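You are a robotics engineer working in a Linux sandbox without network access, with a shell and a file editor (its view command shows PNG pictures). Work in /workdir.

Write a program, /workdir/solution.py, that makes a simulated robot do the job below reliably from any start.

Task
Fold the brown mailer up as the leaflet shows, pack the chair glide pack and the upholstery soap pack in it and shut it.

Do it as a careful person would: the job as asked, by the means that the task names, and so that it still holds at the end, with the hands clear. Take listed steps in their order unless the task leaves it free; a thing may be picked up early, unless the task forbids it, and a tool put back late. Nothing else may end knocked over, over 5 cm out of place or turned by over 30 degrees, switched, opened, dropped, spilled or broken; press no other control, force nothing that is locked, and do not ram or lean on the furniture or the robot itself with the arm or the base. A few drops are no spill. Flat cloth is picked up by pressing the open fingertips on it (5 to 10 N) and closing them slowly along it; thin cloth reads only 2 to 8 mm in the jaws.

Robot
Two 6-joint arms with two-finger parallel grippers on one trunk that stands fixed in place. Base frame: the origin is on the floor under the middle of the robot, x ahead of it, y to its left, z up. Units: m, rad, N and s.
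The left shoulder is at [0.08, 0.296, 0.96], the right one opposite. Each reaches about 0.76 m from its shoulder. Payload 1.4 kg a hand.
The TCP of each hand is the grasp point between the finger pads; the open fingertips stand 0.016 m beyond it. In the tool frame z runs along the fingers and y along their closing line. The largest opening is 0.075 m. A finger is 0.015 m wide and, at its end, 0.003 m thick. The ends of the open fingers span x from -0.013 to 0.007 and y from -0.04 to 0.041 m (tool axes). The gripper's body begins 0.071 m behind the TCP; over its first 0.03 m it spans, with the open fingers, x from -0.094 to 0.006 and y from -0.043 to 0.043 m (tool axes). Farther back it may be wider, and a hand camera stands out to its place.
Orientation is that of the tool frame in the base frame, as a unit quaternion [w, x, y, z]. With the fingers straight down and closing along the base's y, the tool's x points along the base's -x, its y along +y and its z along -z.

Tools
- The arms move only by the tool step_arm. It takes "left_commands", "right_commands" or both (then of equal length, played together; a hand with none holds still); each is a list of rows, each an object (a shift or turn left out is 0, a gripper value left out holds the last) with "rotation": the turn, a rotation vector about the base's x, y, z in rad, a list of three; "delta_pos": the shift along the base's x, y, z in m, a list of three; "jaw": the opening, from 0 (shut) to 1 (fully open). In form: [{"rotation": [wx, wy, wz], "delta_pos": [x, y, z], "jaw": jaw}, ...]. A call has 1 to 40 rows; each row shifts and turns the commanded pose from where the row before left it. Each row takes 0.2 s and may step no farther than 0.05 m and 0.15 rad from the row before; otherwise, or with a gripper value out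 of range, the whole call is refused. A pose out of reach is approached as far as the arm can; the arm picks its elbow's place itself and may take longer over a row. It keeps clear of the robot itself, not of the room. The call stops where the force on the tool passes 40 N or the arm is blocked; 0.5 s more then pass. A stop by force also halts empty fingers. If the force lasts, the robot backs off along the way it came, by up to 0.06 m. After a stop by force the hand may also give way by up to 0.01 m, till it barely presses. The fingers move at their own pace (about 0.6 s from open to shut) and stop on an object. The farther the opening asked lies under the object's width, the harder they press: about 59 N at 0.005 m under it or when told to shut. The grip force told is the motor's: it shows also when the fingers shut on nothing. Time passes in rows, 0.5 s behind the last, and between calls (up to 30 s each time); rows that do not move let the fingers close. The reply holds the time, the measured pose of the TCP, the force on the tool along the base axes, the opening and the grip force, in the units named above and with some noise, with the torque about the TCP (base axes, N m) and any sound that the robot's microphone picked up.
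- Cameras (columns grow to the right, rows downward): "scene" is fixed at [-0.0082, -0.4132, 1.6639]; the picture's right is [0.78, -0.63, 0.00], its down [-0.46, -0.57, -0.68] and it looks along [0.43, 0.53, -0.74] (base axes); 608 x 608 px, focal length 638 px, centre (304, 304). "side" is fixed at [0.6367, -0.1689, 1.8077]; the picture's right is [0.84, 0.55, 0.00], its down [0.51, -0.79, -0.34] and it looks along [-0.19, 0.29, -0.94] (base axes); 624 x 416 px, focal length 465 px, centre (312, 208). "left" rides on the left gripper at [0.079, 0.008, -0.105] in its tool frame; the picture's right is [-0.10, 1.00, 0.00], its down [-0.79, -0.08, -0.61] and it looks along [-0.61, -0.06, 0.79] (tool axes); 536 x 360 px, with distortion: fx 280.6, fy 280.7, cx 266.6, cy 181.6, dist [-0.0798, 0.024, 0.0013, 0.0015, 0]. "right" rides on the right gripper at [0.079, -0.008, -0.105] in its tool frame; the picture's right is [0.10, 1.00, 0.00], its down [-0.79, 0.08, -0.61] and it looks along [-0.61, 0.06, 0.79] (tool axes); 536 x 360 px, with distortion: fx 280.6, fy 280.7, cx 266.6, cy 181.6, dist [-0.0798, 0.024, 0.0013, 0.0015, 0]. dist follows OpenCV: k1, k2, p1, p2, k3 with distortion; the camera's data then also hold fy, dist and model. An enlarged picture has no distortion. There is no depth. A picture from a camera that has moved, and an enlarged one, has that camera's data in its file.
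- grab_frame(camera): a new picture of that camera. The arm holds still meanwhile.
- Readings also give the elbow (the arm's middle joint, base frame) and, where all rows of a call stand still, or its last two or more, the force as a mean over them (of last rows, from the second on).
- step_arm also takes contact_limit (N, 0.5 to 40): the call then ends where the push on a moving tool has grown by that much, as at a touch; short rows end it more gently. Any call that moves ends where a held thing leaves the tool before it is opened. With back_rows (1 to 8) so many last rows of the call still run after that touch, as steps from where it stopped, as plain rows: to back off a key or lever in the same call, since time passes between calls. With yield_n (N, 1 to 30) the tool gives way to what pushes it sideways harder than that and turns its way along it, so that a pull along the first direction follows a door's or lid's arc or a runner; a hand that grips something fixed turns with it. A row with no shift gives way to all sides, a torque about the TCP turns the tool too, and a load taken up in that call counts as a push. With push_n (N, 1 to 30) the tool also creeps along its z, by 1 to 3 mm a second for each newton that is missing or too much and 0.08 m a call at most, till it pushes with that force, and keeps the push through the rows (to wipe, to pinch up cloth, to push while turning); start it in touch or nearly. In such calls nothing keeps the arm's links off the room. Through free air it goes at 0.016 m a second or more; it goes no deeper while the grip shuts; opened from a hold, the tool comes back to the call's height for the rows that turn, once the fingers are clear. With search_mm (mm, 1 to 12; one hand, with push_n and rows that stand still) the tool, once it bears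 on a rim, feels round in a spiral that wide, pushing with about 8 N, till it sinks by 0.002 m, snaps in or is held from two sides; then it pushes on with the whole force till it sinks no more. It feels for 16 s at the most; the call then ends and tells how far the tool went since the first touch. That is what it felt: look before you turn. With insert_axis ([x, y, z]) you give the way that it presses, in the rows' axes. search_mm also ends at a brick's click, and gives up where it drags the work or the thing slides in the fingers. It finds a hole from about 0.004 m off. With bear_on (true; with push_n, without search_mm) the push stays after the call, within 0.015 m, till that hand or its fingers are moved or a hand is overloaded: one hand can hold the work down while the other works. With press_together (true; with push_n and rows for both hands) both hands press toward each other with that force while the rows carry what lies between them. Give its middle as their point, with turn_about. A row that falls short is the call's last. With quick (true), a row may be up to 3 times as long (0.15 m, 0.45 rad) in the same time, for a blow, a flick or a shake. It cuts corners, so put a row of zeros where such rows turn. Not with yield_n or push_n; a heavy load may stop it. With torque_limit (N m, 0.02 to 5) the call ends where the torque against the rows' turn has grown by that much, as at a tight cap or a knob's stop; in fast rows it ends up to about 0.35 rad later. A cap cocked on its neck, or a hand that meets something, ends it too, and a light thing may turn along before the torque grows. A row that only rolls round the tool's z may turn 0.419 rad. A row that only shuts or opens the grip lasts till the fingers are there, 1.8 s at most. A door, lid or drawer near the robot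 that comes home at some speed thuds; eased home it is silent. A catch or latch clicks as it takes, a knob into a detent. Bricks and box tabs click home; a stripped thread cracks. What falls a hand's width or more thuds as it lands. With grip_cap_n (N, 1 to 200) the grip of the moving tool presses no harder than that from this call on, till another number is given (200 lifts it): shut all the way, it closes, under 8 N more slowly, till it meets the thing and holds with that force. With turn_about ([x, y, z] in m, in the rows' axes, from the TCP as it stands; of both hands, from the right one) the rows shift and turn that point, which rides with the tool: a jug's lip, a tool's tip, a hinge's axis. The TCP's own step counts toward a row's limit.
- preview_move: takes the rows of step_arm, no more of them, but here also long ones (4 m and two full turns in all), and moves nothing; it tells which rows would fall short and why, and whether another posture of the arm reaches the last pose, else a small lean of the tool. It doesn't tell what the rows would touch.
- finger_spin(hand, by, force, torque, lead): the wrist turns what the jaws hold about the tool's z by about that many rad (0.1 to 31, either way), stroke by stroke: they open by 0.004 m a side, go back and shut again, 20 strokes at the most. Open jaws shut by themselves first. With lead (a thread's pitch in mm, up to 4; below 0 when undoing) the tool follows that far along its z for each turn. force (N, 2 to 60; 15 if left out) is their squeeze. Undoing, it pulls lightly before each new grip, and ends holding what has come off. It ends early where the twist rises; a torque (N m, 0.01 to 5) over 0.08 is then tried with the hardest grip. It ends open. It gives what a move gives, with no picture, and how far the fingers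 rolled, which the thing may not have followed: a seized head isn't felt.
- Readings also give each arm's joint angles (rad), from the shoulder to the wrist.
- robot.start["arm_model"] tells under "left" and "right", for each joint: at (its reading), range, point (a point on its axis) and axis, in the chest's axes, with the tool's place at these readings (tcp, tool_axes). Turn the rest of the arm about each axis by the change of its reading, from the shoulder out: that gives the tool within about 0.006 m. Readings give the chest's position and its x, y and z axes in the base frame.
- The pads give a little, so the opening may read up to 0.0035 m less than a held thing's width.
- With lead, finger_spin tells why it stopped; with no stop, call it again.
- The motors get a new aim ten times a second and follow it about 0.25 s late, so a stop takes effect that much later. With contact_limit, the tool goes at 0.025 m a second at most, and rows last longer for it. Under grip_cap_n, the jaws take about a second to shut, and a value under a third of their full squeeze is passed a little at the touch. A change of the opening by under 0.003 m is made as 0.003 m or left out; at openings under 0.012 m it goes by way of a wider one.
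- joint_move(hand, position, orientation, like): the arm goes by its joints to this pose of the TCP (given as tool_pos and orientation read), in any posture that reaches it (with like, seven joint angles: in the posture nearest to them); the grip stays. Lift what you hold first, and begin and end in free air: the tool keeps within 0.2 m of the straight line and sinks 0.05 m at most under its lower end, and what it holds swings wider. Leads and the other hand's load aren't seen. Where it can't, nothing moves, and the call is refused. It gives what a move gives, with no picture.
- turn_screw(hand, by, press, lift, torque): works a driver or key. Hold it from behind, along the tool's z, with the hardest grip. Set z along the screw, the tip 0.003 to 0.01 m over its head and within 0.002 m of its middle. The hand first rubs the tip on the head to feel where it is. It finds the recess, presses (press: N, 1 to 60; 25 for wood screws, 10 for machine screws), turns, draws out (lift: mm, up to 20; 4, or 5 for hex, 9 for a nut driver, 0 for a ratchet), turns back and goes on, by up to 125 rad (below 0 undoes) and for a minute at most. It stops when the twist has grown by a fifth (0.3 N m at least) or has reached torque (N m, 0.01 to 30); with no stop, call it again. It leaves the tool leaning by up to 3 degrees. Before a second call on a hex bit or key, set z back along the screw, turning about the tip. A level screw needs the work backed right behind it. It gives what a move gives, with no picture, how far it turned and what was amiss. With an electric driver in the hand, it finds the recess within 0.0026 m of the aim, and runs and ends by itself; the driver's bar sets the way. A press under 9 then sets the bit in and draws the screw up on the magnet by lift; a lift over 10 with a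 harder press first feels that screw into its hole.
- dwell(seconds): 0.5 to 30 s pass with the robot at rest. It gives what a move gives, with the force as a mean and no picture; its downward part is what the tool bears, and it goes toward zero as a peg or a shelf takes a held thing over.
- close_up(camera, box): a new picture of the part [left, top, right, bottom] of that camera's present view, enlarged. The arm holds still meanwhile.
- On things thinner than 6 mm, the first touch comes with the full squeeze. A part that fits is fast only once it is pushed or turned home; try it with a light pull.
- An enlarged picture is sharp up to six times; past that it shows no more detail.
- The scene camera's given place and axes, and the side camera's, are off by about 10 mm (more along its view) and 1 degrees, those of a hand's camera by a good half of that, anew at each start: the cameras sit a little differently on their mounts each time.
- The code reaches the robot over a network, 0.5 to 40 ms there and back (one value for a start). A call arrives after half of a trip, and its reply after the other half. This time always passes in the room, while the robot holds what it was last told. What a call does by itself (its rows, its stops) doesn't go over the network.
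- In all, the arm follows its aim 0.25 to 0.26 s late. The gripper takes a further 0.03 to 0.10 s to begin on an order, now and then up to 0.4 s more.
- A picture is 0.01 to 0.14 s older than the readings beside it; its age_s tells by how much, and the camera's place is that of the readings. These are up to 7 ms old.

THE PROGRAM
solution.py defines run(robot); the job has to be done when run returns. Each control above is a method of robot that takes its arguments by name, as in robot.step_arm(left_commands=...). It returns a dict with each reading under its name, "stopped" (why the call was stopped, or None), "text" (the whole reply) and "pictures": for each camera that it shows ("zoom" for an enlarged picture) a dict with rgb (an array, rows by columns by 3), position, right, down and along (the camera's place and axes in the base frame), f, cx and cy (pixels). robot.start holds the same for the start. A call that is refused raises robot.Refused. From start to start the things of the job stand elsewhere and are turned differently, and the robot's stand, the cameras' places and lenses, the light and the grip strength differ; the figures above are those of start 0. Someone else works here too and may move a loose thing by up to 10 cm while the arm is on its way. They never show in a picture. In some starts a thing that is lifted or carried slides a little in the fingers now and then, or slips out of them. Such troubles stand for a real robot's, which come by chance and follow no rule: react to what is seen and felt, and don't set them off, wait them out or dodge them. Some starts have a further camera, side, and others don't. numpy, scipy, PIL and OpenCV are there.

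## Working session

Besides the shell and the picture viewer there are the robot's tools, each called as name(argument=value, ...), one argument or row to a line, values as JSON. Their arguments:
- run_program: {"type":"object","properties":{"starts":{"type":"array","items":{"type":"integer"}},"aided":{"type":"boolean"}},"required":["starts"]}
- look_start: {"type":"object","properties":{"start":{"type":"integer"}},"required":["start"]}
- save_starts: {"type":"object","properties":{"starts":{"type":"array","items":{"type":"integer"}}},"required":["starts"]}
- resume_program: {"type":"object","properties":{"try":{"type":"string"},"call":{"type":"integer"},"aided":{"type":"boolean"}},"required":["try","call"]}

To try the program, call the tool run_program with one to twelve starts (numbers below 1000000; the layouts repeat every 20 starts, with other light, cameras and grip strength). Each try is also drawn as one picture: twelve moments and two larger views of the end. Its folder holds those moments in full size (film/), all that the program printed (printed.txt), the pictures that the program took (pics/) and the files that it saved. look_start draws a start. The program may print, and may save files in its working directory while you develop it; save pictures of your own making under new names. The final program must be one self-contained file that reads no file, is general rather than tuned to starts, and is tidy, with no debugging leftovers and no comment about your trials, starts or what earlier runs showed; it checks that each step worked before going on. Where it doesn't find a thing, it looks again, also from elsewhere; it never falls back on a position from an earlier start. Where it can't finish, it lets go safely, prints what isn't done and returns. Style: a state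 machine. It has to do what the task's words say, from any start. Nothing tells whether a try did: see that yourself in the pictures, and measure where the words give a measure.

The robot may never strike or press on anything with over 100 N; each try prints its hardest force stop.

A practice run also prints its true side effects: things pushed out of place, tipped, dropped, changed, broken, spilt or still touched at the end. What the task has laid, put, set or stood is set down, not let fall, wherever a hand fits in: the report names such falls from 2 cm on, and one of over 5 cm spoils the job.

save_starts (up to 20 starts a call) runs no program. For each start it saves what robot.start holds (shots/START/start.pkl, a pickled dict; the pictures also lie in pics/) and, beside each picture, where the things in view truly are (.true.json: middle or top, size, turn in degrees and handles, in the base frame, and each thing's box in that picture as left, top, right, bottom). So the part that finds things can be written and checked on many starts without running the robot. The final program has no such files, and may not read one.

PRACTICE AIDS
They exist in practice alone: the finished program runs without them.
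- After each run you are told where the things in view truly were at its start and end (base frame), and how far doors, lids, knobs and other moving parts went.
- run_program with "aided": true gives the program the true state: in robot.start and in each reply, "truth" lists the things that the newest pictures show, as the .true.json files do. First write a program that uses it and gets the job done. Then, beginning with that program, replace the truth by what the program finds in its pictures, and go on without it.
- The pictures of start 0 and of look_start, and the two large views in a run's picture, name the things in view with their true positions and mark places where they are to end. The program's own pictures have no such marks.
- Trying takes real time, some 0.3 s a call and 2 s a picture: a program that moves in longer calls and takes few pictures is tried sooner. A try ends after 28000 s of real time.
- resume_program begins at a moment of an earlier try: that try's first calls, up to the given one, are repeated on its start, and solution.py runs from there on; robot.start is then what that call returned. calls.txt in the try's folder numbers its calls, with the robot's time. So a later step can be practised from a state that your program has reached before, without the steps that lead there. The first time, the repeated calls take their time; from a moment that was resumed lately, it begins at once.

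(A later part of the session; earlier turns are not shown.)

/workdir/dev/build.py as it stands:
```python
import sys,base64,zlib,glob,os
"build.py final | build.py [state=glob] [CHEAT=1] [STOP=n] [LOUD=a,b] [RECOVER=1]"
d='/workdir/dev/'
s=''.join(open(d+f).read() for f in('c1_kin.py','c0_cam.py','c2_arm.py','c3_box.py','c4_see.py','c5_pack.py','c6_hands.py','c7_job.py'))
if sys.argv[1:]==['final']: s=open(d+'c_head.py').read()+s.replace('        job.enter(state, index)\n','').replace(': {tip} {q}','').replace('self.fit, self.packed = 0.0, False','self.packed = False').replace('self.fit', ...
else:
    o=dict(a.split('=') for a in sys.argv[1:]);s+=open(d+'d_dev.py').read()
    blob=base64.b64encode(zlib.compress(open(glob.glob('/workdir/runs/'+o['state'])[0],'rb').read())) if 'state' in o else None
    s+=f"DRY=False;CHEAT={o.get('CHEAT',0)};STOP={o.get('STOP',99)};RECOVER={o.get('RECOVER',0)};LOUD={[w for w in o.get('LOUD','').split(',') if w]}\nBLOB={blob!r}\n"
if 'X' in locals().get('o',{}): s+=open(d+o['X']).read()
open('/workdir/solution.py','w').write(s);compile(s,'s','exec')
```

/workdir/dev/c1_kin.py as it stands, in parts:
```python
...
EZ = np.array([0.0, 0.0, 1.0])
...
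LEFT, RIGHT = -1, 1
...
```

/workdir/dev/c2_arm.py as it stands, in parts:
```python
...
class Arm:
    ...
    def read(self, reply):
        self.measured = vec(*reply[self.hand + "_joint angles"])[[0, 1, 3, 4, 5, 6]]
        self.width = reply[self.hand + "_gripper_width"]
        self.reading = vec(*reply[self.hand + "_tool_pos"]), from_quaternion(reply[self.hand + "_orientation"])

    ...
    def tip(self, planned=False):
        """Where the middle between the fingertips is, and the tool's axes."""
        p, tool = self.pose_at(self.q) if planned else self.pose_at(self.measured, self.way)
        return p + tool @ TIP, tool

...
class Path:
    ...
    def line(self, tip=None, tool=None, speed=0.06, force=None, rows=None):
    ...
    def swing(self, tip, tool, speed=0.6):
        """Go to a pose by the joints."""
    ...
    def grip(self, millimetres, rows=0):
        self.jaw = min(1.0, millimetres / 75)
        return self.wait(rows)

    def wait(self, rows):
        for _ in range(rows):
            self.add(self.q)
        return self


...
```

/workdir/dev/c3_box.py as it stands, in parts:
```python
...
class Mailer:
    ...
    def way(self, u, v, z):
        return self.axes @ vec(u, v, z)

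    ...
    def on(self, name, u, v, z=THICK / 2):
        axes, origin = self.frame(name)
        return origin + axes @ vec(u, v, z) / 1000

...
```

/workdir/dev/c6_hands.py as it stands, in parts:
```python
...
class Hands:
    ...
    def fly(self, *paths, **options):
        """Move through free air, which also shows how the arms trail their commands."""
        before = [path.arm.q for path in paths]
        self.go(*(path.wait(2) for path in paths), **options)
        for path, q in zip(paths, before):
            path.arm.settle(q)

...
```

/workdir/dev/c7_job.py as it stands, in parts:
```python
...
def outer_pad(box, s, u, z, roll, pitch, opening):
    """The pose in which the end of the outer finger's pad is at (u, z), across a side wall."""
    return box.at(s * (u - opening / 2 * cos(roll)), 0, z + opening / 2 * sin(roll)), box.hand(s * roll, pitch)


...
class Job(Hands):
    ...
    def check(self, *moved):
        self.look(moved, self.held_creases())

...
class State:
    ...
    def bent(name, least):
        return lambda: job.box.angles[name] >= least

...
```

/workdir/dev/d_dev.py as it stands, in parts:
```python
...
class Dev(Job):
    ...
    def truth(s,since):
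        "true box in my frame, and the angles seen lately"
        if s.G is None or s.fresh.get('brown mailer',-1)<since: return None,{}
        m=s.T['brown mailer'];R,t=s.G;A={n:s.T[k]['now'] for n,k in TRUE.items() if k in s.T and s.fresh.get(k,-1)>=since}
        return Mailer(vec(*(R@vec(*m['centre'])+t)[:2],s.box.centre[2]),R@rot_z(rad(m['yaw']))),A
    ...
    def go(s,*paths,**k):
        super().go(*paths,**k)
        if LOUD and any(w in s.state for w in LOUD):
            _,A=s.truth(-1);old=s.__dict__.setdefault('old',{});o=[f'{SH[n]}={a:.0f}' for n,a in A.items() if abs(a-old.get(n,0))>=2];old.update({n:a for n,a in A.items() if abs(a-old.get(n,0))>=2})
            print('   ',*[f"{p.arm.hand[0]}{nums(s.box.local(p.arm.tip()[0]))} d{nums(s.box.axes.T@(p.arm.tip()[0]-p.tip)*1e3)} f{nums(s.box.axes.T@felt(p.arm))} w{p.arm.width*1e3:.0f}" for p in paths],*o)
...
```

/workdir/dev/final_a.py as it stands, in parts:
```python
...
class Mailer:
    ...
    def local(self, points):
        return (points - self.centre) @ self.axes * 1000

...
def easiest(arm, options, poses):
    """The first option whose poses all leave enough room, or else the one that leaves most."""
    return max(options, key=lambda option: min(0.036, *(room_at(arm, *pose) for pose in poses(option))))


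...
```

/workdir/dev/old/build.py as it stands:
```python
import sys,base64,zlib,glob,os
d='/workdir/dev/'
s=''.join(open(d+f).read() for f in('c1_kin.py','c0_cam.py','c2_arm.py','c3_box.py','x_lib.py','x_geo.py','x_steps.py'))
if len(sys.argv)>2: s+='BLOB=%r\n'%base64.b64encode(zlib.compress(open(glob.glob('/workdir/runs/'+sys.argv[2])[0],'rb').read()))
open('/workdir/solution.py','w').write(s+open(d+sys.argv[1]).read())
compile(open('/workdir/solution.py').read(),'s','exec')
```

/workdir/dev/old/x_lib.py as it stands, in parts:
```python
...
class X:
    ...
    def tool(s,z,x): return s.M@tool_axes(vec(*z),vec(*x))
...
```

run_program(
  starts=[111,102,67,83,47,51,104,110],
  aided=true,
)

```text
start 111: the program ran to its end; ended at 372 s after 143 calls; force stops 0; side effects: none; picture: runs/124_start111/film.png
truly, at the start (base frame, m): brown mailer middle [0.389, 0.153, 0.741], turned -112.0 degrees; chair glide pack middle [0.614, -0.171, 0.749], turned -14.0 degrees; brown mailer inside top [0.392, 0.152, 0.743], turned -112.0 degrees; upholstery soap pack middle [0.597, -0.261, 0.749], turned -176.0 degrees; brown mailer front wall middle [0.307, 0.186, 0.741], turned to 0.0 degrees (shut 90.0, open 0.0); brown mailer right front ear middle [0.265, 0.079, 0.741], turned to -0.0 degrees (shut 90.0, open 0.0); brown mailer right outer wall middle [0.342, 0.037, 0.741], turned to -0.0 degrees (shut 90.0, open 0.0); brown mailer right wall top middle [0.329, 0.005, 0.741], turned to 0.0 degrees (shut 90.0, open 0.0); brown mailer left front ear middle [0.351, 0.292, 0.741], turned to -0.0 degrees (shut 90.0, open 0.0); brown mailer back wall middle [0.47, 0.121, 0.741], turned to -0.0 degrees (shut 90.0, open 0.0); brown mailer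 right inner wall middle [0.317, -0.027, 0.741], turned to 0.0 degrees (shut 90.0, open 0.0); brown mailer right back ear middle [0.426, 0.015, 0.741], turned to 0.0 degrees (shut 90.0, open 0.0); brown mailer left outer wall middle [0.435, 0.27, 0.741], turned to -0.0 degrees (shut 90.0, open 0.0); brown mailer left wall top middle [0.448, 0.302, 0.741], turned to 0.0 degrees (shut 90.0, open 0.0); brown mailer left back ear middle [0.512, 0.228, 0.741], turned to 0.0 degrees (shut 90.0, open 0.0); brown mailer left inner wall middle [0.46, 0.334, 0.741], turned to 0.0 degrees (shut 90.0, open 0.0)
truly, at the end (base frame, m): brown mailer middle [0.401, 0.183, 0.741], turned -95.0 degrees; chair glide pack middle [0.614, -0.171, 0.749], turned -14.0 degrees; brown mailer inside top [0.405, 0.182, 0.743], turned -95.0 degrees; upholstery soap pack middle [0.597, -0.261, 0.749], turned -176.0 degrees; brown mailer right inner wall middle [0.385, -0.011, 0.744], turned to 1.1 degrees (shut 90.0, open 0.0); brown mailer left inner wall middle [0.416, 0.376, 0.744], turned to 1.3 degrees (shut 90.0, open 0.0); brown mailer right wall top middle [0.388, 0.023, 0.742], turned to 1.0 degrees (shut 90.0, open 0.0); brown mailer left wall top middle [0.414, 0.342, 0.742], turned to 1.2 degrees (shut 90.0, open 0.0); brown mailer right outer wall middle [0.39, 0.058, 0.742], turned to 0.4 degrees (shut 90.0, open 0.0); brown mailer left outer wall middle [0.411, 0.307, 0.742], turned to 0.7 degrees (shut 90.0, open 0.0); brown mailer right front ear middle [0.305, 0.075, 0.742], turned to 0.0 degrees (shut 90.0, open 0.0); brown mailer left front ear middle [0.324, 0.304, 0.742], turned to 0.0 degrees (shut 90.0, open 0.0); teal lint roller middle [0.5, 0.505, 0.832], turned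 -90.0 degrees; brown mailer right back ear middle [0.478, 0.061, 0.742], turned to 0.0 degrees (shut 90.0, open 0.0); brown mailer left back ear middle [0.496, 0.29, 0.742], turned to 0.0 degrees (shut 90.0, open 0.0); white tray middle [0.385, -0.185, 0.752], turned -90.0 degrees
truly, parts that move: brown mailer front wall turns from 90 (shut) to 0 (open) degrees: 0 at the start, 0 to 0.1 on the way, 0 at the end; brown mailer right front ear turns from 90 (shut) to 0 (open) degrees: -0 at the start, -0 to -0 on the way, 0 at the end; brown mailer right outer wall turns from 90 (shut) to 0 (open) degrees: -0 at the start, -0 to 3.8 on the way, 0.4 at the end; brown mailer right wall top turns from 90 (shut) to 0 (open) degrees: 0 at the start, -0.1 to 3.8 on the way, 1 at the end; brown mailer left front ear turns from 90 (shut) to 0 (open) degrees: -0 at the start, -0 to -0 on the way, 0 at the end; brown mailer back wall turns from 90 (shut) to 0 (open) degrees: -0 at the start, -0 to -0 on the way, 0 at the end; brown mailer right inner wall turns from 90 (shut) to 0 (open) degrees: 0 at the start, 0 to 3.5 on the way, 1.1 at the end; brown mailer right back ear turns from 90 (shut) to 0 (open) degrees: 0 at the start, 0 to 0 on the way, 0 at the end
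right pitch 0 A 11(223,12) far 14(222,12) slow 13(223,11) hard 14(222,12) r15 14(222,12) r0 -0(195,16) deep 7(223,9) A2 14(222,11) split 4(230,2)4(223,1)4(224,0)4(222,1)4(223,1)15(222,13) (0,1,1)
left pitch 0 A 11(223,13) far 12(222,11) slow 14(222,12) hard 14(221,12) r15 13(222,11) r0 -0(203,8) deep 10(223,12) A2 13(222,10) split 4(229,1)4(223,1)4(224,1)4(223,1)4(223,1)13(223,10) (1,1,1)

start 102: the program ran to its end; ended at 369 s after 142 calls; force stops 0; side effects: none; picture: runs/124_start102/film.png
truly, at the start (base frame, m): brown mailer middle [0.246, 0.178, 0.741], turned -94.0 degrees; chair glide pack middle [0.518, -0.243, 0.749], turned -131.0 degrees; brown mailer inside top [0.25, 0.178, 0.743], turned -94.0 degrees; upholstery soap pack middle [0.508, -0.078, 0.749], turned 26.0 degrees; brown mailer back wall middle [0.334, 0.171, 0.741], turned to -0.0 degrees (shut 90.0, open 0.0); brown mailer right back ear middle [0.324, 0.057, 0.741], turned to 0.0 degrees (shut 90.0, open 0.0); brown mailer right outer wall middle [0.237, 0.053, 0.741], turned to -0.0 degrees (shut 90.0, open 0.0); brown mailer lid middle [0.42, 0.165, 0.741], turned to -0.0 degrees (shut 90.0, open 0.0); brown mailer right lid wing middle [0.413, 0.06, 0.741], turned to 0.0 degrees (shut 90.0, open 0.0); brown mailer left back ear middle [0.341, 0.286, 0.741], turned to 0.0 degrees (shut 90.0, open 0.0); brown mailer right wall top middle [0.234, 0.018, 0.741], turned to 0.0 degrees (shut 90.0, open 0.0); brown mailer front wall middle [0.159, 0.185, 0.741], turned to 0.0 degrees (shut 90.0, open 0.0); brown mailer left outer wall middle [0.256, 0.303, 0.741], turned to -0.0 degrees (shut 90.0, open 0.0); brown mailer right front ear middle [0.151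, 0.07, 0.741], turned to -0.0 degrees (shut 90.0, open 0.0); brown mailer left lid wing middle [0.429, 0.27, 0.741], turned to 0.0 degrees (shut 90.0, open 0.0); brown mailer right inner wall middle [0.232, -0.016, 0.741], turned to 0.0 degrees (shut 90.0, open 0.0)
truly, at the end (base frame, m): brown mailer middle [0.302, 0.182, 0.741], turned -91.0 degrees; chair glide pack middle [0.518, -0.243, 0.749], turned -131.0 degrees; brown mailer inside top [0.306, 0.182, 0.743], turned -91.0 degrees; upholstery soap pack middle [0.508, -0.078, 0.749], turned 26.0 degrees; brown mailer right inner wall middle [0.298, -0.012, 0.743], turned to 1.1 degrees (shut 90.0, open 0.0); brown mailer left inner wall middle [0.305, 0.376, 0.744], turned to 1.2 degrees (shut 90.0, open 0.0); brown mailer right wall top middle [0.299, 0.022, 0.742], turned to 1.0 degrees (shut 90.0, open 0.0); brown mailer left wall top middle [0.304, 0.342, 0.742], turned to 1.1 degrees (shut 90.0, open 0.0); teal lint roller middle [0.4, 0.506, 0.832], turned -90.0 degrees; brown mailer right outer wall middle [0.3, 0.057, 0.742], turned to 0.3 degrees (shut 90.0, open 0.0); brown mailer left outer wall middle [0.304, 0.307, 0.742], turned to 0.4 degrees (shut 90.0, open 0.0); brown mailer right back ear middle [0.386, 0.066, 0.742], turned to 0.0 degrees (shut 90.0, open 0.0); brown mailer left back ear middle [0.39, 0.296, 0.742], turned to 0.1 degrees (shut 90.0, open 0.0); brown mailer right front ear middle [0.213, 0.069, 0.742], turned to 0.0 degrees (shut 90.0, open 0.0); brown mailer left front ear middle [0.217, 0.299, 0.742], turned to 0.0 degrees (shut 90.0, open 0.0); brown mailer right lid wing middle [0.475, 0.074, 0.742], turned to 0.0 degrees (shut 90.0, open 0.0)
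truly, parts that move: brown mailer back wall turns from 90 (shut) to 0 (open) degrees: -0 at the start, -0 to -0 on the way, 0 at the end; brown mailer right back ear turns from 90 (shut) to 0 (open) degrees: 0 at the start, 0 to 0 on the way, 0 at the end; brown mailer right outer wall turns from 90 (shut) to 0 (open) degrees: -0 at the start, -0 to 4.2 on the way, 0.3 at the end; brown mailer lid turns from 90 (shut) to 0 (open) degrees: -0 at the start, -0 to -0 on the way, -0 at the end; brown mailer right lid wing turns from 90 (shut) to 0 (open) degrees: 0 at the start, 0 to 0 on the way, 0 at the end; brown mailer left back ear turns from 90 (shut) to 0 (open) degrees: 0 at the start, 0 to 0.1 on the way, 0.1 at the end; brown mailer right wall top turns from 90 (shut) to 0 (open) degrees: 0 at the start, -0.1 to 4.7 on the way, 1 at the end; brown mailer front wall turns from 90 (shut) to 0 (open) degrees: 0 at the start, 0 to 0.1 on the way, 0 at the end
right pitch 0 A 12(220,13) far 15(221,12) slow 15(220,12) hard 16(218,13) r15 15(220,12) r0 -0(192,18) deep 13(221,13) A2 16(220,12) split 3(230,-0)3(221,-1)3(222,-1)3(221,-1)3(221,-0)17(220,14) (0,1,1)
left pitch 0 A 11(222,12) far 15(221,13) slow 14(221,12) hard 17(220,15) r15 15(221,13) r0 -0(207,12) deep 12(221,13) A2 16(221,13) split 4(230,1)4(222,1)3(223,1)3(222,1)4(222,1)15(221,13) (0,1,1)

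start 67: the program ran to its end; ended at 372 s after 142 calls; force stops 0; side effects: none; picture: runs/124_start67/film.png
truly, at the start (base frame, m): brown mailer middle [0.466, 0.191, 0.741], turned -80.0 degrees; chair glide pack middle [0.639, -0.245, 0.749], turned 55.0 degrees; brown mailer inside top [0.47, 0.191, 0.743], turned -80.0 degrees; upholstery soap pack middle [0.63, -0.115, 0.749], turned 68.0 degrees; green cloth middle [0.403, 0.527, 0.763], its own corners [[0.314, 0.554, 0.742], [0.399, 0.488, 0.741], [0.333, 0.481, 0.747], [0.495, 0.652, 0.745]], 22% lying open; brown mailer left inner wall middle [0.433, 0.382, 0.741], turned to 0.0 degrees (shut 90.0, open 0.0); sticky roll middle [0.55, 0.555, 0.79], turned -90.0 degrees; teal lint roller middle [0.55, 0.455, 0.832], turned -90.0 degrees; brown mailer left wall top middle [0.439, 0.348, 0.741], turned to 0.0 degrees (shut 90.0, open 0.0); brown mailer left front ear middle [0.361, 0.289, 0.741], turned to -0.0 degrees (shut 90.0, open 0.0); brown mailer left outer wall middle [0.445, 0.314, 0.741], turned to -0.0 degrees (shut 90.0, open 0.0); clear cover middle [0.635, 0.525, 0.8], turned -90.0 degrees; white tray middle [0.435, -0.235, 0.752], turned -90.0 degrees; brown mailer left back ear middle [0.532, 0.318, 0.741], turned to 0.0 degrees (shut 90.0, open 0.0); click-on cap middle [0.64, 0.435, 0.746], turned -90.0 degrees; brown mailer front wall middle [0.379, 0.176, 0.741], turned to 0.0 degrees (shut 90.0, open 0.0)
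truly, at the end (base frame, m): brown mailer middle [0.442, 0.13, 0.741], turned -88.0 degrees; chair glide pack middle [0.639, -0.245, 0.749], turned 55.0 degrees; brown mailer inside top [0.446, 0.13, 0.743], turned -88.0 degrees; upholstery soap pack middle [0.63, -0.115, 0.749], turned 68.0 degrees; brown mailer left inner wall middle [0.435, 0.324, 0.744], turned to 1.3 degrees (shut 90.0, open 0.0); brown mailer right inner wall middle [0.449, -0.064, 0.743], turned to 1.1 degrees (shut 90.0, open 0.0); brown mailer left wall top middle [0.436, 0.289, 0.742], turned to 1.2 degrees (shut 90.0, open 0.0); brown mailer right wall top middle [0.448, -0.03, 0.742], turned to 1.0 degrees (shut 90.0, open 0.0); brown mailer left outer wall middle [0.438, 0.255, 0.742], turned to 0.7 degrees (shut 90.0, open 0.0); brown mailer right outer wall middle [0.447, 0.005, 0.742], turned to 0.3 degrees (shut 90.0, open 0.0); brown mailer left front ear middle [0.351, 0.241, 0.742], turned to 0.0 degrees (shut 90.0, open 0.0); brown mailer right front ear middle [0.36, 0.012, 0.742], turned to 0.0 degrees (shut 90.0, open 0.0); brown mailer left back ear middle [0.525, 0.248, 0.742], turned to 0.0 degrees (shut 90.0, open 0.0); brown mailer right back ear middle [0.533, 0.018, 0.742], turned to 0.0 degrees (shut 90.0, open 0.0); teal lint roller middle [0.55, 0.455, 0.832], turned -90.0 degrees; white tray middle [0.435, -0.235, 0.752], turned -90.0 degrees
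truly, parts that move: brown mailer left inner wall turns from 90 (shut) to 0 (open) degrees: 0 at the start, 0 to 2.2 on the way, 1.3 at the end; brown mailer left wall top turns from 90 (shut) to 0 (open) degrees: 0 at the start, -0.1 to 2.5 on the way, 1.2 at the end; brown mailer left front ear turns from 90 (shut) to 0 (open) degrees: -0 at the start, -0 to -0 on the way, 0 at the end; brown mailer left outer wall turns from 90 (shut) to 0 (open) degrees: -0 at the start, -0 to 3.1 on the way, 0.7 at the end; brown mailer left back ear turns from 90 (shut) to 0 (open) degrees: 0 at the start, 0 to 0 on the way, 0 at the end; brown mailer front wall turns from 90 (shut) to 0 (open) degrees: 0 at the start, 0 to 0.1 on the way, 0.1 at the end; brown mailer right inner wall turns from 90 (shut) to 0 (open) degrees: 0 at the start, 0 to 2.8 on the way, 1.1 at the end; brown mailer back wall turns from 90 (shut) to 0 (open) degrees: -0 at the start, -0 to -0 on the way, 0 at the end
right pitch 0 A 10(220,10) far 13(220,11) slow 14(220,12) hard 13(218,11) r15 13(220,11) r0 -0(200,14) deep 12(220,13) A2 13(220,11) split 4(230,-0)4(221,-1)4(221,-1)4(219,-1)4(220,-0)12(220,10) (1,1,1)
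left pitch 0 A 8(223,11) far 10(222,9) slow 10(223,10) hard 11(221,11) r15 12(221,11) r0 -0(205,10) deep 7(223,10) A2 11(222,11) split 5(229,2)5(225,3)5(224,2)5(222,2)4(222,2)12(222,11) (1,1,1)

start 83: the program ran to its end; ended at 375 s after 142 calls; force stops 0; side effects: none; picture: runs/124_start83/film.png
truly, at the start (base frame, m): brown mailer middle [0.337, 0.144, 0.741], turned -59.0 degrees; chair glide pack middle [0.479, -0.332, 0.749], turned -25.0 degrees; brown mailer inside top [0.34, 0.146, 0.743], turned -59.0 degrees; upholstery soap pack middle [0.568, -0.197, 0.749], turned -113.0 degrees; brown mailer front wall middle [0.262, 0.098, 0.741], turned to 0.0 degrees (shut 90.0, open 0.0); brown mailer right front ear middle [0.323, 0.001, 0.741], turned to -0.0 degrees (shut 90.0, open 0.0); brown mailer right outer wall middle [0.402, 0.037, 0.741], turned to -0.0 degrees (shut 90.0, open 0.0); brown mailer back wall middle [0.412, 0.19, 0.741], turned to -0.0 degrees (shut 90.0, open 0.0); brown mailer left front ear middle [0.203, 0.197, 0.741], turned to -0.0 degrees (shut 90.0, open 0.0); brown mailer left outer wall middle [0.271, 0.251, 0.741], turned to -0.0 degrees (shut 90.0, open 0.0); brown mailer right wall top middle [0.42, 0.008, 0.741], turned to 0.0 degrees (shut 90.0, open 0.0); brown mailer right back ear middle [0.471, 0.091, 0.741], turned to 0.0 degrees (shut 90.0, open 0.0); brown mailer left wall top middle [0.253, 0.28, 0.741], turned to 0.0 degrees (shut 90.0, open 0.0); brown mailer left back ear middle [0.351, 0.287, 0.741], turned to 0.0 degrees (shut 90.0, open 0.0); brown mailer right inner wall middle [0.438, -0.022, 0.741], turned to 0.0 degrees (shut 90.0, open 0.0); brown mailer left inner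 wall middle [0.235, 0.31, 0.741], turned to 0.0 degrees (shut 90.0, open 0.0)
truly, at the end (base frame, m): brown mailer middle [0.311, 0.081, 0.741], turned -87.0 degrees; chair glide pack middle [0.479, -0.332, 0.749], turned -25.0 degrees; brown mailer inside top [0.315, 0.082, 0.743], turned -87.0 degrees; upholstery soap pack middle [0.568, -0.197, 0.749], turned -113.0 degrees; brown mailer right inner wall middle [0.322, -0.112, 0.743], turned to 1.1 degrees (shut 90.0, open 0.0); brown mailer left inner wall middle [0.3, 0.275, 0.744], turned to 1.2 degrees (shut 90.0, open 0.0); brown mailer left wall top middle [0.302, 0.241, 0.742], turned to 1.2 degrees (shut 90.0, open 0.0); brown mailer right wall top middle [0.32, -0.078, 0.742], turned to 1.0 degrees (shut 90.0, open 0.0); brown mailer left outer wall middle [0.304, 0.206, 0.742], turned to 0.6 degrees (shut 90.0, open 0.0); brown mailer right outer wall middle [0.318, -0.043, 0.742], turned to 0.3 degrees (shut 90.0, open 0.0); teal lint roller middle [0.4, 0.405, 0.832], turned -90.0 degrees; brown mailer left back ear middle [0.391, 0.201, 0.742], turned to 0.0 degrees (shut 90.0, open 0.0); brown mailer right front ear middle [0.231, -0.038, 0.742], turned to 0.0 degrees (shut 90.0, open 0.0); brown mailer right back ear middle [0.404, -0.028, 0.742], turned to 0.1 degrees (shut 90.0, open 0.0); brown mailer left front ear middle [0.218, 0.191, 0.742], turned to 0.0 degrees (shut 90.0, open 0.0); white tray middle [0.285, -0.285, 0.752], turned -90.0 degrees
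truly, parts that move: brown mailer front wall turns from 90 (shut) to 0 (open) degrees: 0 at the start, 0 to 0.1 on the way, 0 at the end; brown mailer right front ear turns from 90 (shut) to 0 (open) degrees: -0 at the start, -0 to -0 on the way, 0 at the end; brown mailer right outer wall turns from 90 (shut) to 0 (open) degrees: -0 at the start, -0 to 4.3 on the way, 0.3 at the end; brown mailer back wall turns from 90 (shut) to 0 (open) degrees: -0 at the start, -0 to -0 on the way, 0 at the end; brown mailer left front ear turns from 90 (shut) to 0 (open) degrees: -0 at the start, -0 to 0.1 on the way, 0 at the end; brown mailer left outer wall turns from 90 (shut) to 0 (open) degrees: -0 at the start, -0 to 3.9 on the way, 0.6 at the end; brown mailer right wall top turns from 90 (shut) to 0 (open) degrees: 0 at the start, -0.2 to 3.3 on the way, 1 at the end; brown mailer right back ear turns from 90 (shut) to 0 (open) degrees: 0 at the start, 0 to 0.2 on the way, 0.1 at the end
right pitch 0 A 12(221,13) far 15(220,13) slow 15(220,12) hard 15(219,12) r15 14(219,12) r0 -0(204,16) deep 12(220,13) A2 15(220,11) split 4(230,0)3(221,0)3(222,-0)3(221,0)3(220,1)15(220,13) (0,1,1)
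left pitch 0 A 12(223,13) far 12(224,13) slow 14(223,12) hard 15(223,14) r15 15(223,13) r0 -0(208,12) deep 11(223,13) A2 14(223,12) split 4(231,1)4(230,1)4(230,1)4(229,1)4(224,1)15(223,13) (1,1,1)

start 47: the program ran to its end; ended at 372 s after 142 calls; force stops 0; side effects: none; picture: runs/124_start47/film.png
truly, at the start (base frame, m): brown mailer middle [0.466, 0.191, 0.741], turned -80.0 degrees; chair glide pack middle [0.639, -0.245, 0.749], turned 55.0 degrees; brown mailer inside top [0.47, 0.191, 0.743], turned -80.0 degrees; upholstery soap pack middle [0.63, -0.115, 0.749], turned 68.0 degrees; brown mailer front wall middle [0.379, 0.176, 0.741], turned to 0.0 degrees (shut 90.0, open 0.0); brown mailer right front ear middle [0.4, 0.063, 0.741], turned to -0.0 degrees (shut 90.0, open 0.0); brown mailer left front ear middle [0.361, 0.289, 0.741], turned to -0.0 degrees (shut 90.0, open 0.0); brown mailer right outer wall middle [0.487, 0.067, 0.741], turned to -0.0 degrees (shut 90.0, open 0.0); white tray middle [0.435, -0.235, 0.752], turned -90.0 degrees; brown mailer left outer wall middle [0.445, 0.314, 0.741], turned to -0.0 degrees (shut 90.0, open 0.0); brown mailer right wall top middle [0.493, 0.033, 0.741], turned to 0.0 degrees (shut 90.0, open 0.0); brown mailer left wall top middle [0.439, 0.348, 0.741], turned to 0.0 degrees (shut 90.0, open 0.0); brown mailer right inner wall middle [0.498, -0.001, 0.741], turned to 0.0 degrees (shut 90.0, open 0.0); brown mailer back wall middle [0.553, 0.205, 0.741], turned to -0.0 degrees (shut 90.0, open 0.0); brown mailer left inner wall middle [0.433, 0.382, 0.741], turned to 0.0 degrees (shut 90.0, open 0.0); brown mailer right back ear middle [0.57, 0.092, 0.741],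 turned to 0.0 degrees (shut 90.0, open 0.0)
truly, at the end (base frame, m): brown mailer middle [0.442, 0.13, 0.741], turned -88.0 degrees; chair glide pack middle [0.639, -0.245, 0.749], turned 55.0 degrees; brown mailer inside top [0.446, 0.13, 0.743], turned -88.0 degrees; upholstery soap pack middle [0.63, -0.115, 0.749], turned 68.0 degrees; brown mailer left inner wall middle [0.436, 0.324, 0.744], turned to 1.2 degrees (shut 90.0, open 0.0); brown mailer right inner wall middle [0.449, -0.064, 0.743], turned to 1.1 degrees (shut 90.0, open 0.0); brown mailer left wall top middle [0.437, 0.29, 0.742], turned to 1.2 degrees (shut 90.0, open 0.0); brown mailer right wall top middle [0.448, -0.03, 0.742], turned to 1.0 degrees (shut 90.0, open 0.0); brown mailer left outer wall middle [0.438, 0.255, 0.742], turned to 0.5 degrees (shut 90.0, open 0.0); brown mailer right outer wall middle [0.446, 0.005, 0.742], turned to 0.4 degrees (shut 90.0, open 0.0); brown mailer left front ear middle [0.352, 0.242, 0.742], turned to 0.0 degrees (shut 90.0, open 0.0); brown mailer right front ear middle [0.36, 0.012, 0.742], turned to 0.0 degrees (shut 90.0, open 0.0); brown mailer left back ear middle [0.525, 0.248, 0.742], turned to 0.0 degrees (shut 90.0, open 0.0); brown mailer right back ear middle [0.533, 0.018, 0.742], turned to 0.1 degrees (shut 90.0, open 0.0); teal lint roller middle [0.55, 0.455, 0.832], turned -90.0 degrees; white tray middle [0.435, -0.235, 0.752], turned -90.0 degrees
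truly, parts that move: brown mailer front wall turns from 90 (shut) to 0 (open) degrees: 0 at the start, 0 to 0.1 on the way, 0.1 at the end; brown mailer right front ear turns from 90 (shut) to 0 (open) degrees: -0 at the start, -0 to -0 on the way, 0 at the end; brown mailer left front ear turns from 90 (shut) to 0 (open) degrees: -0 at the start, -0 to -0 on the way, 0 at the end; brown mailer right outer wall turns from 90 (shut) to 0 (open) degrees: -0 at the start, -0 to 3.7 on the way, 0.4 at the end; brown mailer left outer wall turns from 90 (shut) to 0 (open) degrees: -0 at the start, -0 to 3.4 on the way, 0.5 at the end; brown mailer right wall top turns from 90 (shut) to 0 (open) degrees: 0 at the start, -0.2 to 3.1 on the way, 1 at the end; brown mailer left wall top turns from 90 (shut) to 0 (open) degrees: 0 at the start, -0.1 to 2.7 on the way, 1.2 at the end; brown mailer right inner wall turns from 90 (shut) to 0 (open) degrees: 0 at the start, 0 to 2.7 on the way, 1.1 at the end
right pitch 0 A 9(221,10) far 12(220,10) slow 13(220,10) hard 13(219,10) r15 12(220,11) r0 -0(197,11) deep 8(221,9) A2 13(220,10) split 4(228,-0)4(221,-0)4(222,-2)4(220,-1)4(220,0)14(220,10) (1,1,1)
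left pitch 0 A 8(223,11) far 12(222,11) slow 12(222,11) hard 11(221,10) r15 12(222,12) r0 -0(205,10) deep 8(222,11) A2 12(221,11) split 4(229,3)4(223,2)4(223,2)4(223,2)4(222,2)12(222,10) (1,1,1)

start 51: the program ran to its end; ended at 376 s after 143 calls; force stops 0; side effects: none; picture: runs/124_start51/film.png
truly, at the start (base frame, m): brown mailer middle [0.389, 0.153, 0.741], turned -112.0 degrees; chair glide pack middle [0.614, -0.171, 0.749], turned -14.0 degrees; brown mailer inside top [0.392, 0.152, 0.743], turned -112.0 degrees; upholstery soap pack middle [0.597, -0.261, 0.749], turned -176.0 degrees; brown mailer front wall middle [0.307, 0.186, 0.741], turned to 0.0 degrees (shut 90.0, open 0.0); brown mailer right front ear middle [0.265, 0.079, 0.741], turned to -0.0 degrees (shut 90.0, open 0.0); brown mailer right outer wall middle [0.342, 0.037, 0.741], turned to -0.0 degrees (shut 90.0, open 0.0); brown mailer left front ear middle [0.351, 0.292, 0.741], turned to -0.0 degrees (shut 90.0, open 0.0); brown mailer right wall top middle [0.329, 0.005, 0.741], turned to 0.0 degrees (shut 90.0, open 0.0); brown mailer back wall middle [0.47, 0.121, 0.741], turned to -0.0 degrees (shut 90.0, open 0.0); brown mailer left outer wall middle [0.435, 0.27, 0.741], turned to -0.0 degrees (shut 90.0, open 0.0); brown mailer right inner wall middle [0.317, -0.027, 0.741], turned to 0.0 degrees (shut 90.0, open 0.0); brown mailer right back ear middle [0.426, 0.015, 0.741], turned to 0.0 degrees (shut 90.0, open 0.0); brown mailer left wall top middle [0.448, 0.302, 0.741], turned to 0.0 degrees (shut 90.0, open 0.0); brown mailer left back ear middle [0.512, 0.228, 0.741], turned to 0.0 degrees (shut 90.0, open 0.0); brown mailer left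 inner wall middle [0.46, 0.334, 0.741], turned to 0.0 degrees (shut 90.0, open 0.0)
truly, at the end (base frame, m): brown mailer middle [0.398, 0.188, 0.741], turned -92.0 degrees; chair glide pack middle [0.614, -0.171, 0.749], turned -14.0 degrees; brown mailer inside top [0.402, 0.187, 0.743], turned -92.0 degrees; upholstery soap pack middle [0.597, -0.261, 0.749], turned -176.0 degrees; brown mailer right inner wall middle [0.393, -0.006, 0.744], turned to 1.2 degrees (shut 90.0, open 0.0); brown mailer left inner wall middle [0.403, 0.382, 0.744], turned to 1.2 degrees (shut 90.0, open 0.0); brown mailer right wall top middle [0.394, 0.028, 0.742], turned to 1.1 degrees (shut 90.0, open 0.0); brown mailer left wall top middle [0.402, 0.347, 0.742], turned to 1.2 degrees (shut 90.0, open 0.0); brown mailer right outer wall middle [0.394, 0.063, 0.742], turned to 0.5 degrees (shut 90.0, open 0.0); brown mailer left outer wall middle [0.401, 0.313, 0.742], turned to 0.5 degrees (shut 90.0, open 0.0); brown mailer right front ear middle [0.308, 0.075, 0.742], turned to 0.0 degrees (shut 90.0, open 0.0); brown mailer left front ear middle [0.314, 0.305, 0.742], turned to 0.0 degrees (shut 90.0, open 0.0); teal lint roller middle [0.5, 0.505, 0.832], turned -90.0 degrees; brown mailer right back ear middle [0.481, 0.07, 0.742], turned to 0.0 degrees (shut 90.0, open 0.0); brown mailer left back ear middle [0.488, 0.3, 0.742], turned to 0.0 degrees (shut 90.0, open 0.0); white tray middle [0.385, -0.185, 0.752], turned -90.0 degrees
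truly, parts that move: brown mailer front wall turns from 90 (shut) to 0 (open) degrees: 0 at the start, 0 to 0 on the way, 0 at the end; brown mailer right front ear turns from 90 (shut) to 0 (open) degrees: -0 at the start, -0 to -0 on the way, 0 at the end; brown mailer right outer wall turns from 90 (shut) to 0 (open) degrees: -0 at the start, -0 to 3.6 on the way, 0.5 at the end; brown mailer left front ear turns from 90 (shut) to 0 (open) degrees: -0 at the start, -0 to -0 on the way, 0 at the end; brown mailer right wall top turns from 90 (shut) to 0 (open) degrees: 0 at the start, -0.1 to 3.1 on the way, 1.1 at the end; brown mailer back wall turns from 90 (shut) to 0 (open) degrees: -0 at the start, -0 to -0 on the way, 0 at the end; brown mailer left outer wall turns from 90 (shut) to 0 (open) degrees: -0 at the start, -0 to 4.2 on the way, 0.5 at the end; brown mailer right inner wall turns from 90 (shut) to 0 (open) degrees: 0 at the start, 0 to 2.8 on the way, 1.2 at the end
right pitch 0 A 10(222,12) far 12(222,11) slow 13(222,11) hard 13(221,11) r15 12(221,10) r0 -0(197,14) deep 8(222,10) A2 12(222,9) split 4(231,0)4(222,0)4(223,-1)4(222,-0)4(222,1)11(222,9) (1,1,1)
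left pitch 0 A 12(222,13) far 14(222,13) slow 16(221,14) hard 16(220,13) r15 17(221,14) r0 -0(204,11) deep 11(222,12) A2 15(221,13) split 4(230,1)4(223,1)4(224,0)4(222,0)4(222,1)15(222,13) (1,1,1)

start 104: the program ran to its end; ended at 380 s after 143 calls; force stops 0; side effects: none; picture: runs/124_start104/film.png
truly, at the start (base frame, m): brown mailer middle [0.264, 0.28, 0.741], turned -92.0 degrees; chair glide pack middle [0.519, -0.232, 0.749], turned -118.0 degrees; brown mailer inside top [0.268, 0.279, 0.743], turned -92.0 degrees; upholstery soap pack middle [0.48, -0.055, 0.749], turned 78.0 degrees; brown mailer back wall middle [0.352, 0.276, 0.741], turned to -0.0 degrees (shut 90.0, open 0.0); brown mailer right back ear middle [0.345, 0.161, 0.741], turned to 0.0 degrees (shut 90.0, open 0.0); brown mailer right outer wall middle [0.258, 0.155, 0.741], turned to -0.0 degrees (shut 90.0, open 0.0); brown mailer lid middle [0.438, 0.272, 0.741], turned to -0.0 degrees (shut 90.0, open 0.0); brown mailer right wall top middle [0.257, 0.12, 0.741], turned to 0.0 degrees (shut 90.0, open 0.0); brown mailer right lid wing middle [0.434, 0.167, 0.741], turned to 0.0 degrees (shut 90.0, open 0.0); brown mailer front wall middle [0.176, 0.283, 0.741], turned to 0.0 degrees (shut 90.0, open 0.0); brown mailer right inner wall middle [0.255, 0.086, 0.741], turned to 0.0 degrees (shut 90.0, open 0.0); brown mailer right front ear middle [0.172, 0.168, 0.741], turned to -0.0 degrees (shut 90.0, open 0.0); brown mailer left back ear middle [0.355, 0.391, 0.741], turned to 0.0 degrees (shut 90.0, open 0.0); brown mailer left outer wall middle [0.269, 0.404, 0.741], turned to -0.0 degrees (shut 90.0, open 0.0); brown mailer left lid wing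 middle [0.443, 0.377, 0.741], turned to 0.0 degrees (shut 90.0, open 0.0)
truly, at the end (base frame, m): brown mailer middle [0.303, 0.229, 0.742], turned -89.0 degrees; chair glide pack middle [0.519, -0.232, 0.749], turned -118.0 degrees; brown mailer inside top [0.307, 0.229, 0.743], turned -89.0 degrees; upholstery soap pack middle [0.48, -0.055, 0.749], turned 78.0 degrees; brown mailer right inner wall middle [0.305, 0.035, 0.743], turned to 1.0 degrees (shut 90.0, open 0.0); brown mailer left inner wall middle [0.3, 0.423, 0.744], turned to 1.2 degrees (shut 90.0, open 0.0); brown mailer right wall top middle [0.305, 0.069, 0.742], turned to 1.0 degrees (shut 90.0, open 0.0); brown mailer left wall top middle [0.3, 0.389, 0.742], turned to 1.1 degrees (shut 90.0, open 0.0); brown mailer right outer wall middle [0.304, 0.104, 0.742], turned to 0.3 degrees (shut 90.0, open 0.0); brown mailer left outer wall middle [0.301, 0.354, 0.742], turned to 0.4 degrees (shut 90.0, open 0.0); teal lint roller middle [0.399, 0.557, 0.832], turned -90.0 degrees; brown mailer left back ear middle [0.388, 0.345, 0.742], turned to 0.0 degrees (shut 90.0, open 0.0); brown mailer right back ear middle [0.391, 0.115, 0.742], turned to 0.0 degrees (shut 90.0, open 0.0); brown mailer right front ear middle [0.218, 0.113, 0.742], turned to 0.0 degrees (shut 90.0, open 0.0); brown mailer left front ear middle [0.214, 0.343, 0.742], turned to 0.0 degrees (shut 90.0, open 0.0); white tray middle [0.285, -0.135, 0.752], turned -90.0 degrees
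truly, parts that move: brown mailer back wall turns from 90 (shut) to 0 (open) degrees: -0 at the start, -0 to -0 on the way, -0 at the end; brown mailer right back ear turns from 90 (shut) to 0 (open) degrees: 0 at the start, 0 to 0 on the way, 0 at the end; brown mailer right outer wall turns from 90 (shut) to 0 (open) degrees: -0 at the start, -0 to 4 on the way, 0.3 at the end; brown mailer lid turns from 90 (shut) to 0 (open) degrees: -0 at the start, -0 to -0 on the way, -0 at the end; brown mailer right wall top turns from 90 (shut) to 0 (open) degrees: 0 at the start, -0.1 to 4 on the way, 1 at the end; brown mailer right lid wing turns from 90 (shut) to 0 (open) degrees: 0 at the start, 0 to 0.1 on the way, 0.1 at the end; brown mailer front wall turns from 90 (shut) to 0 (open) degrees: 0 at the start, 0 to 0 on the way, 0 at the end; brown mailer right inner wall turns from 90 (shut) to 0 (open) degrees: 0 at the start, 0 to 3.7 on the way, 1 at the end
right pitch 0 A 11(221,11) far 14(220,11) slow 15(220,12) hard 15(219,11) r15 15(220,13) r0 -0(193,16) deep 10(221,10) A2 15(220,12) split 4(231,0)4(221,0)4(222,-1)4(221,-1)4(221,-0)15(220,12) (0,1,1)
left pitch 0 A 13(221,14) far 15(220,12) slow 16(220,13) hard 17(219,14) r15 15(219,12) r0 -0(205,10) deep 13(220,13) A2 16(219,13) split 4(230,1)4(221,1)4(221,0)4(220,1)4(220,1)16(219,13) (0,1,1)

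start 110: the program ran to its end; ended at 373 s after 143 calls; force stops 0; side effects: none; picture: runs/124_start110/film.png
truly, at the start (base frame, m): brown mailer middle [0.357, 0.26, 0.741], turned -91.0 degrees; chair glide pack middle [0.608, -0.143, 0.749], turned 125.0 degrees; brown mailer inside top [0.361, 0.26, 0.743], turned -91.0 degrees; upholstery soap pack middle [0.599, -0.032, 0.749], turned 128.0 degrees; brown mailer front wall middle [0.269, 0.261, 0.741], turned to 0.0 degrees (shut 90.0, open 0.0); brown mailer left front ear middle [0.271, 0.376, 0.741], turned to -0.0 degrees (shut 90.0, open 0.0); brown mailer right front ear middle [0.269, 0.146, 0.741], turned to -0.0 degrees (shut 90.0, open 0.0); brown mailer left outer wall middle [0.358, 0.385, 0.741], turned to -0.0 degrees (shut 90.0, open 0.0); brown mailer right outer wall middle [0.355, 0.135, 0.741], turned to -0.0 degrees (shut 90.0, open 0.0); brown mailer back wall middle [0.445, 0.259, 0.741], turned to -0.0 degrees (shut 90.0, open 0.0); brown mailer left wall top middle [0.358, 0.42, 0.741], turned to 0.0 degrees (shut 90.0, open 0.0); brown mailer right wall top middle [0.355, 0.1, 0.741], turned to 0.0 degrees (shut 90.0, open 0.0); brown mailer left back ear middle [0.444, 0.374, 0.741], turned to 0.0 degrees (shut 90.0, open 0.0); brown mailer right back ear middle [0.442, 0.144, 0.741], turned to 0.0 degrees (shut 90.0, open 0.0); brown mailer left inner wall middle [0.359, 0.454, 0.741], turned to 0.0 degrees (shut 90.0, open 0.0); brown mailer right inner wall middle [0.355, 0.066, 0.741], turned to 0.0 degrees (shut 90.0, open 0.0)
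truly, at the end (base frame, m): brown mailer middle [0.403, 0.281, 0.742], turned -91.0 degrees; chair glide pack middle [0.608, -0.143, 0.749], turned 125.0 degrees; brown mailer inside top [0.407, 0.28, 0.743], turned -91.0 degrees; upholstery soap pack middle [0.599, -0.032, 0.749], turned 128.0 degrees; brown mailer left inner wall middle [0.407, 0.475, 0.743], turned to 1.2 degrees (shut 90.0, open 0.0); brown mailer right inner wall middle [0.399, 0.086, 0.743], turned to 0.4 degrees (shut 90.0, open 0.0); brown mailer right wall top middle [0.399, 0.121, 0.742], turned to 0.7 degrees (shut 90.0, open 0.0); brown mailer left wall top middle [0.406, 0.44, 0.742], turned to 1.1 degrees (shut 90.0, open 0.0); brown mailer right outer wall middle [0.4, 0.156, 0.742], turned to 0.2 degrees (shut 90.0, open 0.0); brown mailer left outer wall middle [0.405, 0.405, 0.742], turned to 0.2 degrees (shut 90.0, open 0.0); brown mailer left front ear middle [0.318, 0.397, 0.742], turned to 0.0 degrees (shut 90.0, open 0.0); brown mailer right front ear middle [0.314, 0.167, 0.742], turned to 0.0 degrees (shut 90.0, open 0.0); teal lint roller middle [0.5, 0.605, 0.832], turned -90.0 degrees; brown mailer right back ear middle [0.487, 0.164, 0.742], turned to 0.0 degrees (shut 90.0, open 0.0); brown mailer left back ear middle [0.492, 0.394, 0.742], turned to 0.0 degrees (shut 90.0, open 0.0); white tray middle [0.385, -0.085, 0.752], turned -90.0 degrees
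truly, parts that move: brown mailer front wall turns from 90 (shut) to 0 (open) degrees: 0 at the start, 0 to 0 on the way, 0 at the end; brown mailer left front ear turns from 90 (shut) to 0 (open) degrees: -0 at the start, -0 to -0 on the way, 0 at the end; brown mailer right front ear turns from 90 (shut) to 0 (open) degrees: -0 at the start, -0 to -0 on the way, 0 at the end; brown mailer left outer wall turns from 90 (shut) to 0 (open) degrees: -0 at the start, -0 to 4.1 on the way, 0.2 at the end; brown mailer right outer wall turns from 90 (shut) to 0 (open) degrees: -0 at the start, -0 to 2.8 on the way, 0.2 at the end; brown mailer back wall turns from 90 (shut) to 0 (open) degrees: -0 at the start, -0 to -0 on the way, 0 at the end; brown mailer left wall top turns from 90 (shut) to 0 (open) degrees: 0 at the start, -0.2 to 5.3 on the way, 1.1 at the end; brown mailer right wall top turns from 90 (shut) to 0 (open) degrees: 0 at the start, -0.1 to 1.5 on the way, 0.7 at the end
right pitch 30 A 5(223,10) far 5(222,10) slow 9(223,12) hard 8(221,11) r15 8(223,9) r0 -0(186,24) deep 3(223,9) A2 5(223,9) split 2(230,5)2(224,5)2(225,4)2(223,5)2(223,5)6(223,9) (0,1,0)
left pitch 0 A 12(220,11) far 16(220,12) slow 16(220,12) hard 17(219,13) r15 12(221,12) r0 -0(201,7) deep 11(221,11) A2 16(220,12) split 4(228,-1)4(222,-1)4(223,-0)4(221,-1)4(221,-0)16(220,12) (1,1,1)
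```

```bash
cd /workdir/dev; sed -n 56,92p ../runs/121_start111/calls.txt | tr '\n' ';'; echo; grep -h -A1 "crease the" ../runs/11[36]_*/printed.txt ../runs/122_*/printed.txt | grep look | awk '{$1=$2=$3="";print}' | cut -c1-70 | sort | uniq -c | sort -rn | awk '/t:-?[0-9]( |$)/' | head -40
```

```text
56 155.3 s step_arm;57 155.3 s grab_frame;58 161.1 s step_arm;59 164.7 s step_arm;60 164.7 s grab_frame;61 164.8 s grab_frame;62 168.0 s step_arm;63 171.4 s step_arm;64 173.3 s step_arm;65 182.0 s step_arm;66 188.2 s step_arm;67 191.1 s step_arm;68 191.1 s grab_frame;69 191.2 s grab_frame;70 195.0 s step_arm;71 203.7 s step_arm;72 205.2 s step_arm;73 207.5 s step_arm;74 210.1 s step_arm;75 213.0 s step_arm;76 213.0 s grab_frame;77 213.1 s grab_frame;78 218.2 s step_arm;79 224.3 s step_arm;80 227.3 s step_arm;81 230.7 s step_arm;82 230.7 s grab_frame;83 230.7 s grab_frame;84 234.6 s step_arm;85 238.0 s step_arm;86 239.7 s step_arm;87 248.6 s step_arm;88 254.8 s step_arm;89 257.5 s step_arm;90 257.5 s grab_frame;91 257.6 s grab_frame;92 261.1 s step_arm;
      1    rt=30 lt=5 | err(0,-0)y-0.1 rt:27 ri:2 lt:-0
      1    rt=3 | err(-1,1)y-0.0 rt:-0
      1    rt=2 ri=-5 | err(1,-1)y0.0 rt:-0
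      1    rt=1 | err(1,0)y-0.2 rt:0
      1    rt=1 | err(-1,0)y-0.1 rt:-0
      1    lt=1 | err(-2,-1)y0.5 rt:49 ri:1 lt:-0
      1    lt=1 | err(-1,-1)y0.4 ri:1 lt:-0
      1    lt=1 li=-3 | err(-0,-2)y-0.8 lt:-0
      1    lt=0 | err(0,-4)y-0.6 ri:4 lt:-0
      1    lt=0 | err(-2,-1)y0.4 rt:49 ri:1 lt:-1
      1    lt=0 | err(-1,-2)y-0.3 ri:1 lt:-0
      1    lt=-1 | err(-3,-1)y0.5 ri:1 lt:-1
      1    lt=-1 | err(-3,-1)y-0.5 lt:-0
```

```bash
cd /workdir/dev; cat > x8.py <<'E'

def experiment(job):
    r=job.robot.start;s=LEFT;n='left'
    for t in r.get('truth',[]): job.T[t['name']]=t;job.fresh[t['name']]=999
    for a in job.arms.values(): a.read(r)
    a=job.arms[s];a.q=a.measured.copy();a.told=a.reading;a.astray=True
    for dz in(.01,-.01): job.fly(job.path(s).line(job.path(s).tip+dz*EZ));a.astray=True
    job.fly(job.path(s).wait(1));job.box=job.truth(-1)[0].bent(job.box.angles);job.check()
    A0=[(228,0,0,2.5,4),(223,0,4,2,5),(223,-1,3,7,3),(222,-1,6,7,2),(222,0,5,1,2),(221,20,4.2,0,2)]
    V=[('A',(7,229,A0)),('split',(7,229,A0)),('r11',(11,229,A0)),('A',(7,229,A0)),('r15',(15,229,A0)),('A',(7,229,A0)),('r0',(0,229,A0)),('A',(7,229,A0)),('r0',(0,229,A0)),('r15',(15,229,A0)),('r4',(4,229,A0)),('r22',(22,229,A0))]
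    box=job.box
    pitch=easiest(job.arms[s],(0,10,20,30),lambda pitch:[outer_pad(box,s,u,z,7,pitch,45) for u,z in((229,0),(135,40),(200,100))])
    def state():
        true,A=job.truth(-1);true=true.bent(A);tip,tool=job.arms[s].tip();y=tool[:,1]*np.sign(tool[:,1]@box.way(s,0,0));p=true.local(tip+y*job.arms[s].width/2);e=true.local(true.on(n+' inner',s*223,0))
        return f'{e[2]-1.5:.0f}({s*p[0]:.0f},{p[2]:.0f})r{np.degrees(np.arcsin(-y[2])):.0f}'+str([A[n+k] for k in(' outer',' top',' inner')])
    job.fly(job.path(s).grip(45).swing(*outer_pad(box,s,229,70,7,pitch,45)))
    job.robot.grab_frame(camera=n)
    for name,(roll,u0,stroke) in V:
        pad=lambda u,z:outer_pad(box,s,u,z,roll,pitch,45)
        job.fly(job.path(s).line(*pad(u0,60)))
        path=job.path(s).line(*pad(u0,8)).wait(1);t=name+' '
        for u,z,inward,down,rows in stroke:
            path.line(*pad(u,z),force=box.way(-s*inward,0,-down),rows=rows)
            if name=='split': job.go(path);path=job.path(s);t+='\n  '+state()
        if name!='split': job.go(path);t+=state()
        job.go(job.path(s).line(*pad(224,8),force=np.zeros(3),rows=3).line(*pad(236,8),rows=3).line(*pad(236,30)))
        print(t,'after',state())
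E
python3 build.py state='122_start111/105.state' X=x8.py
```

```text
(no output)
```

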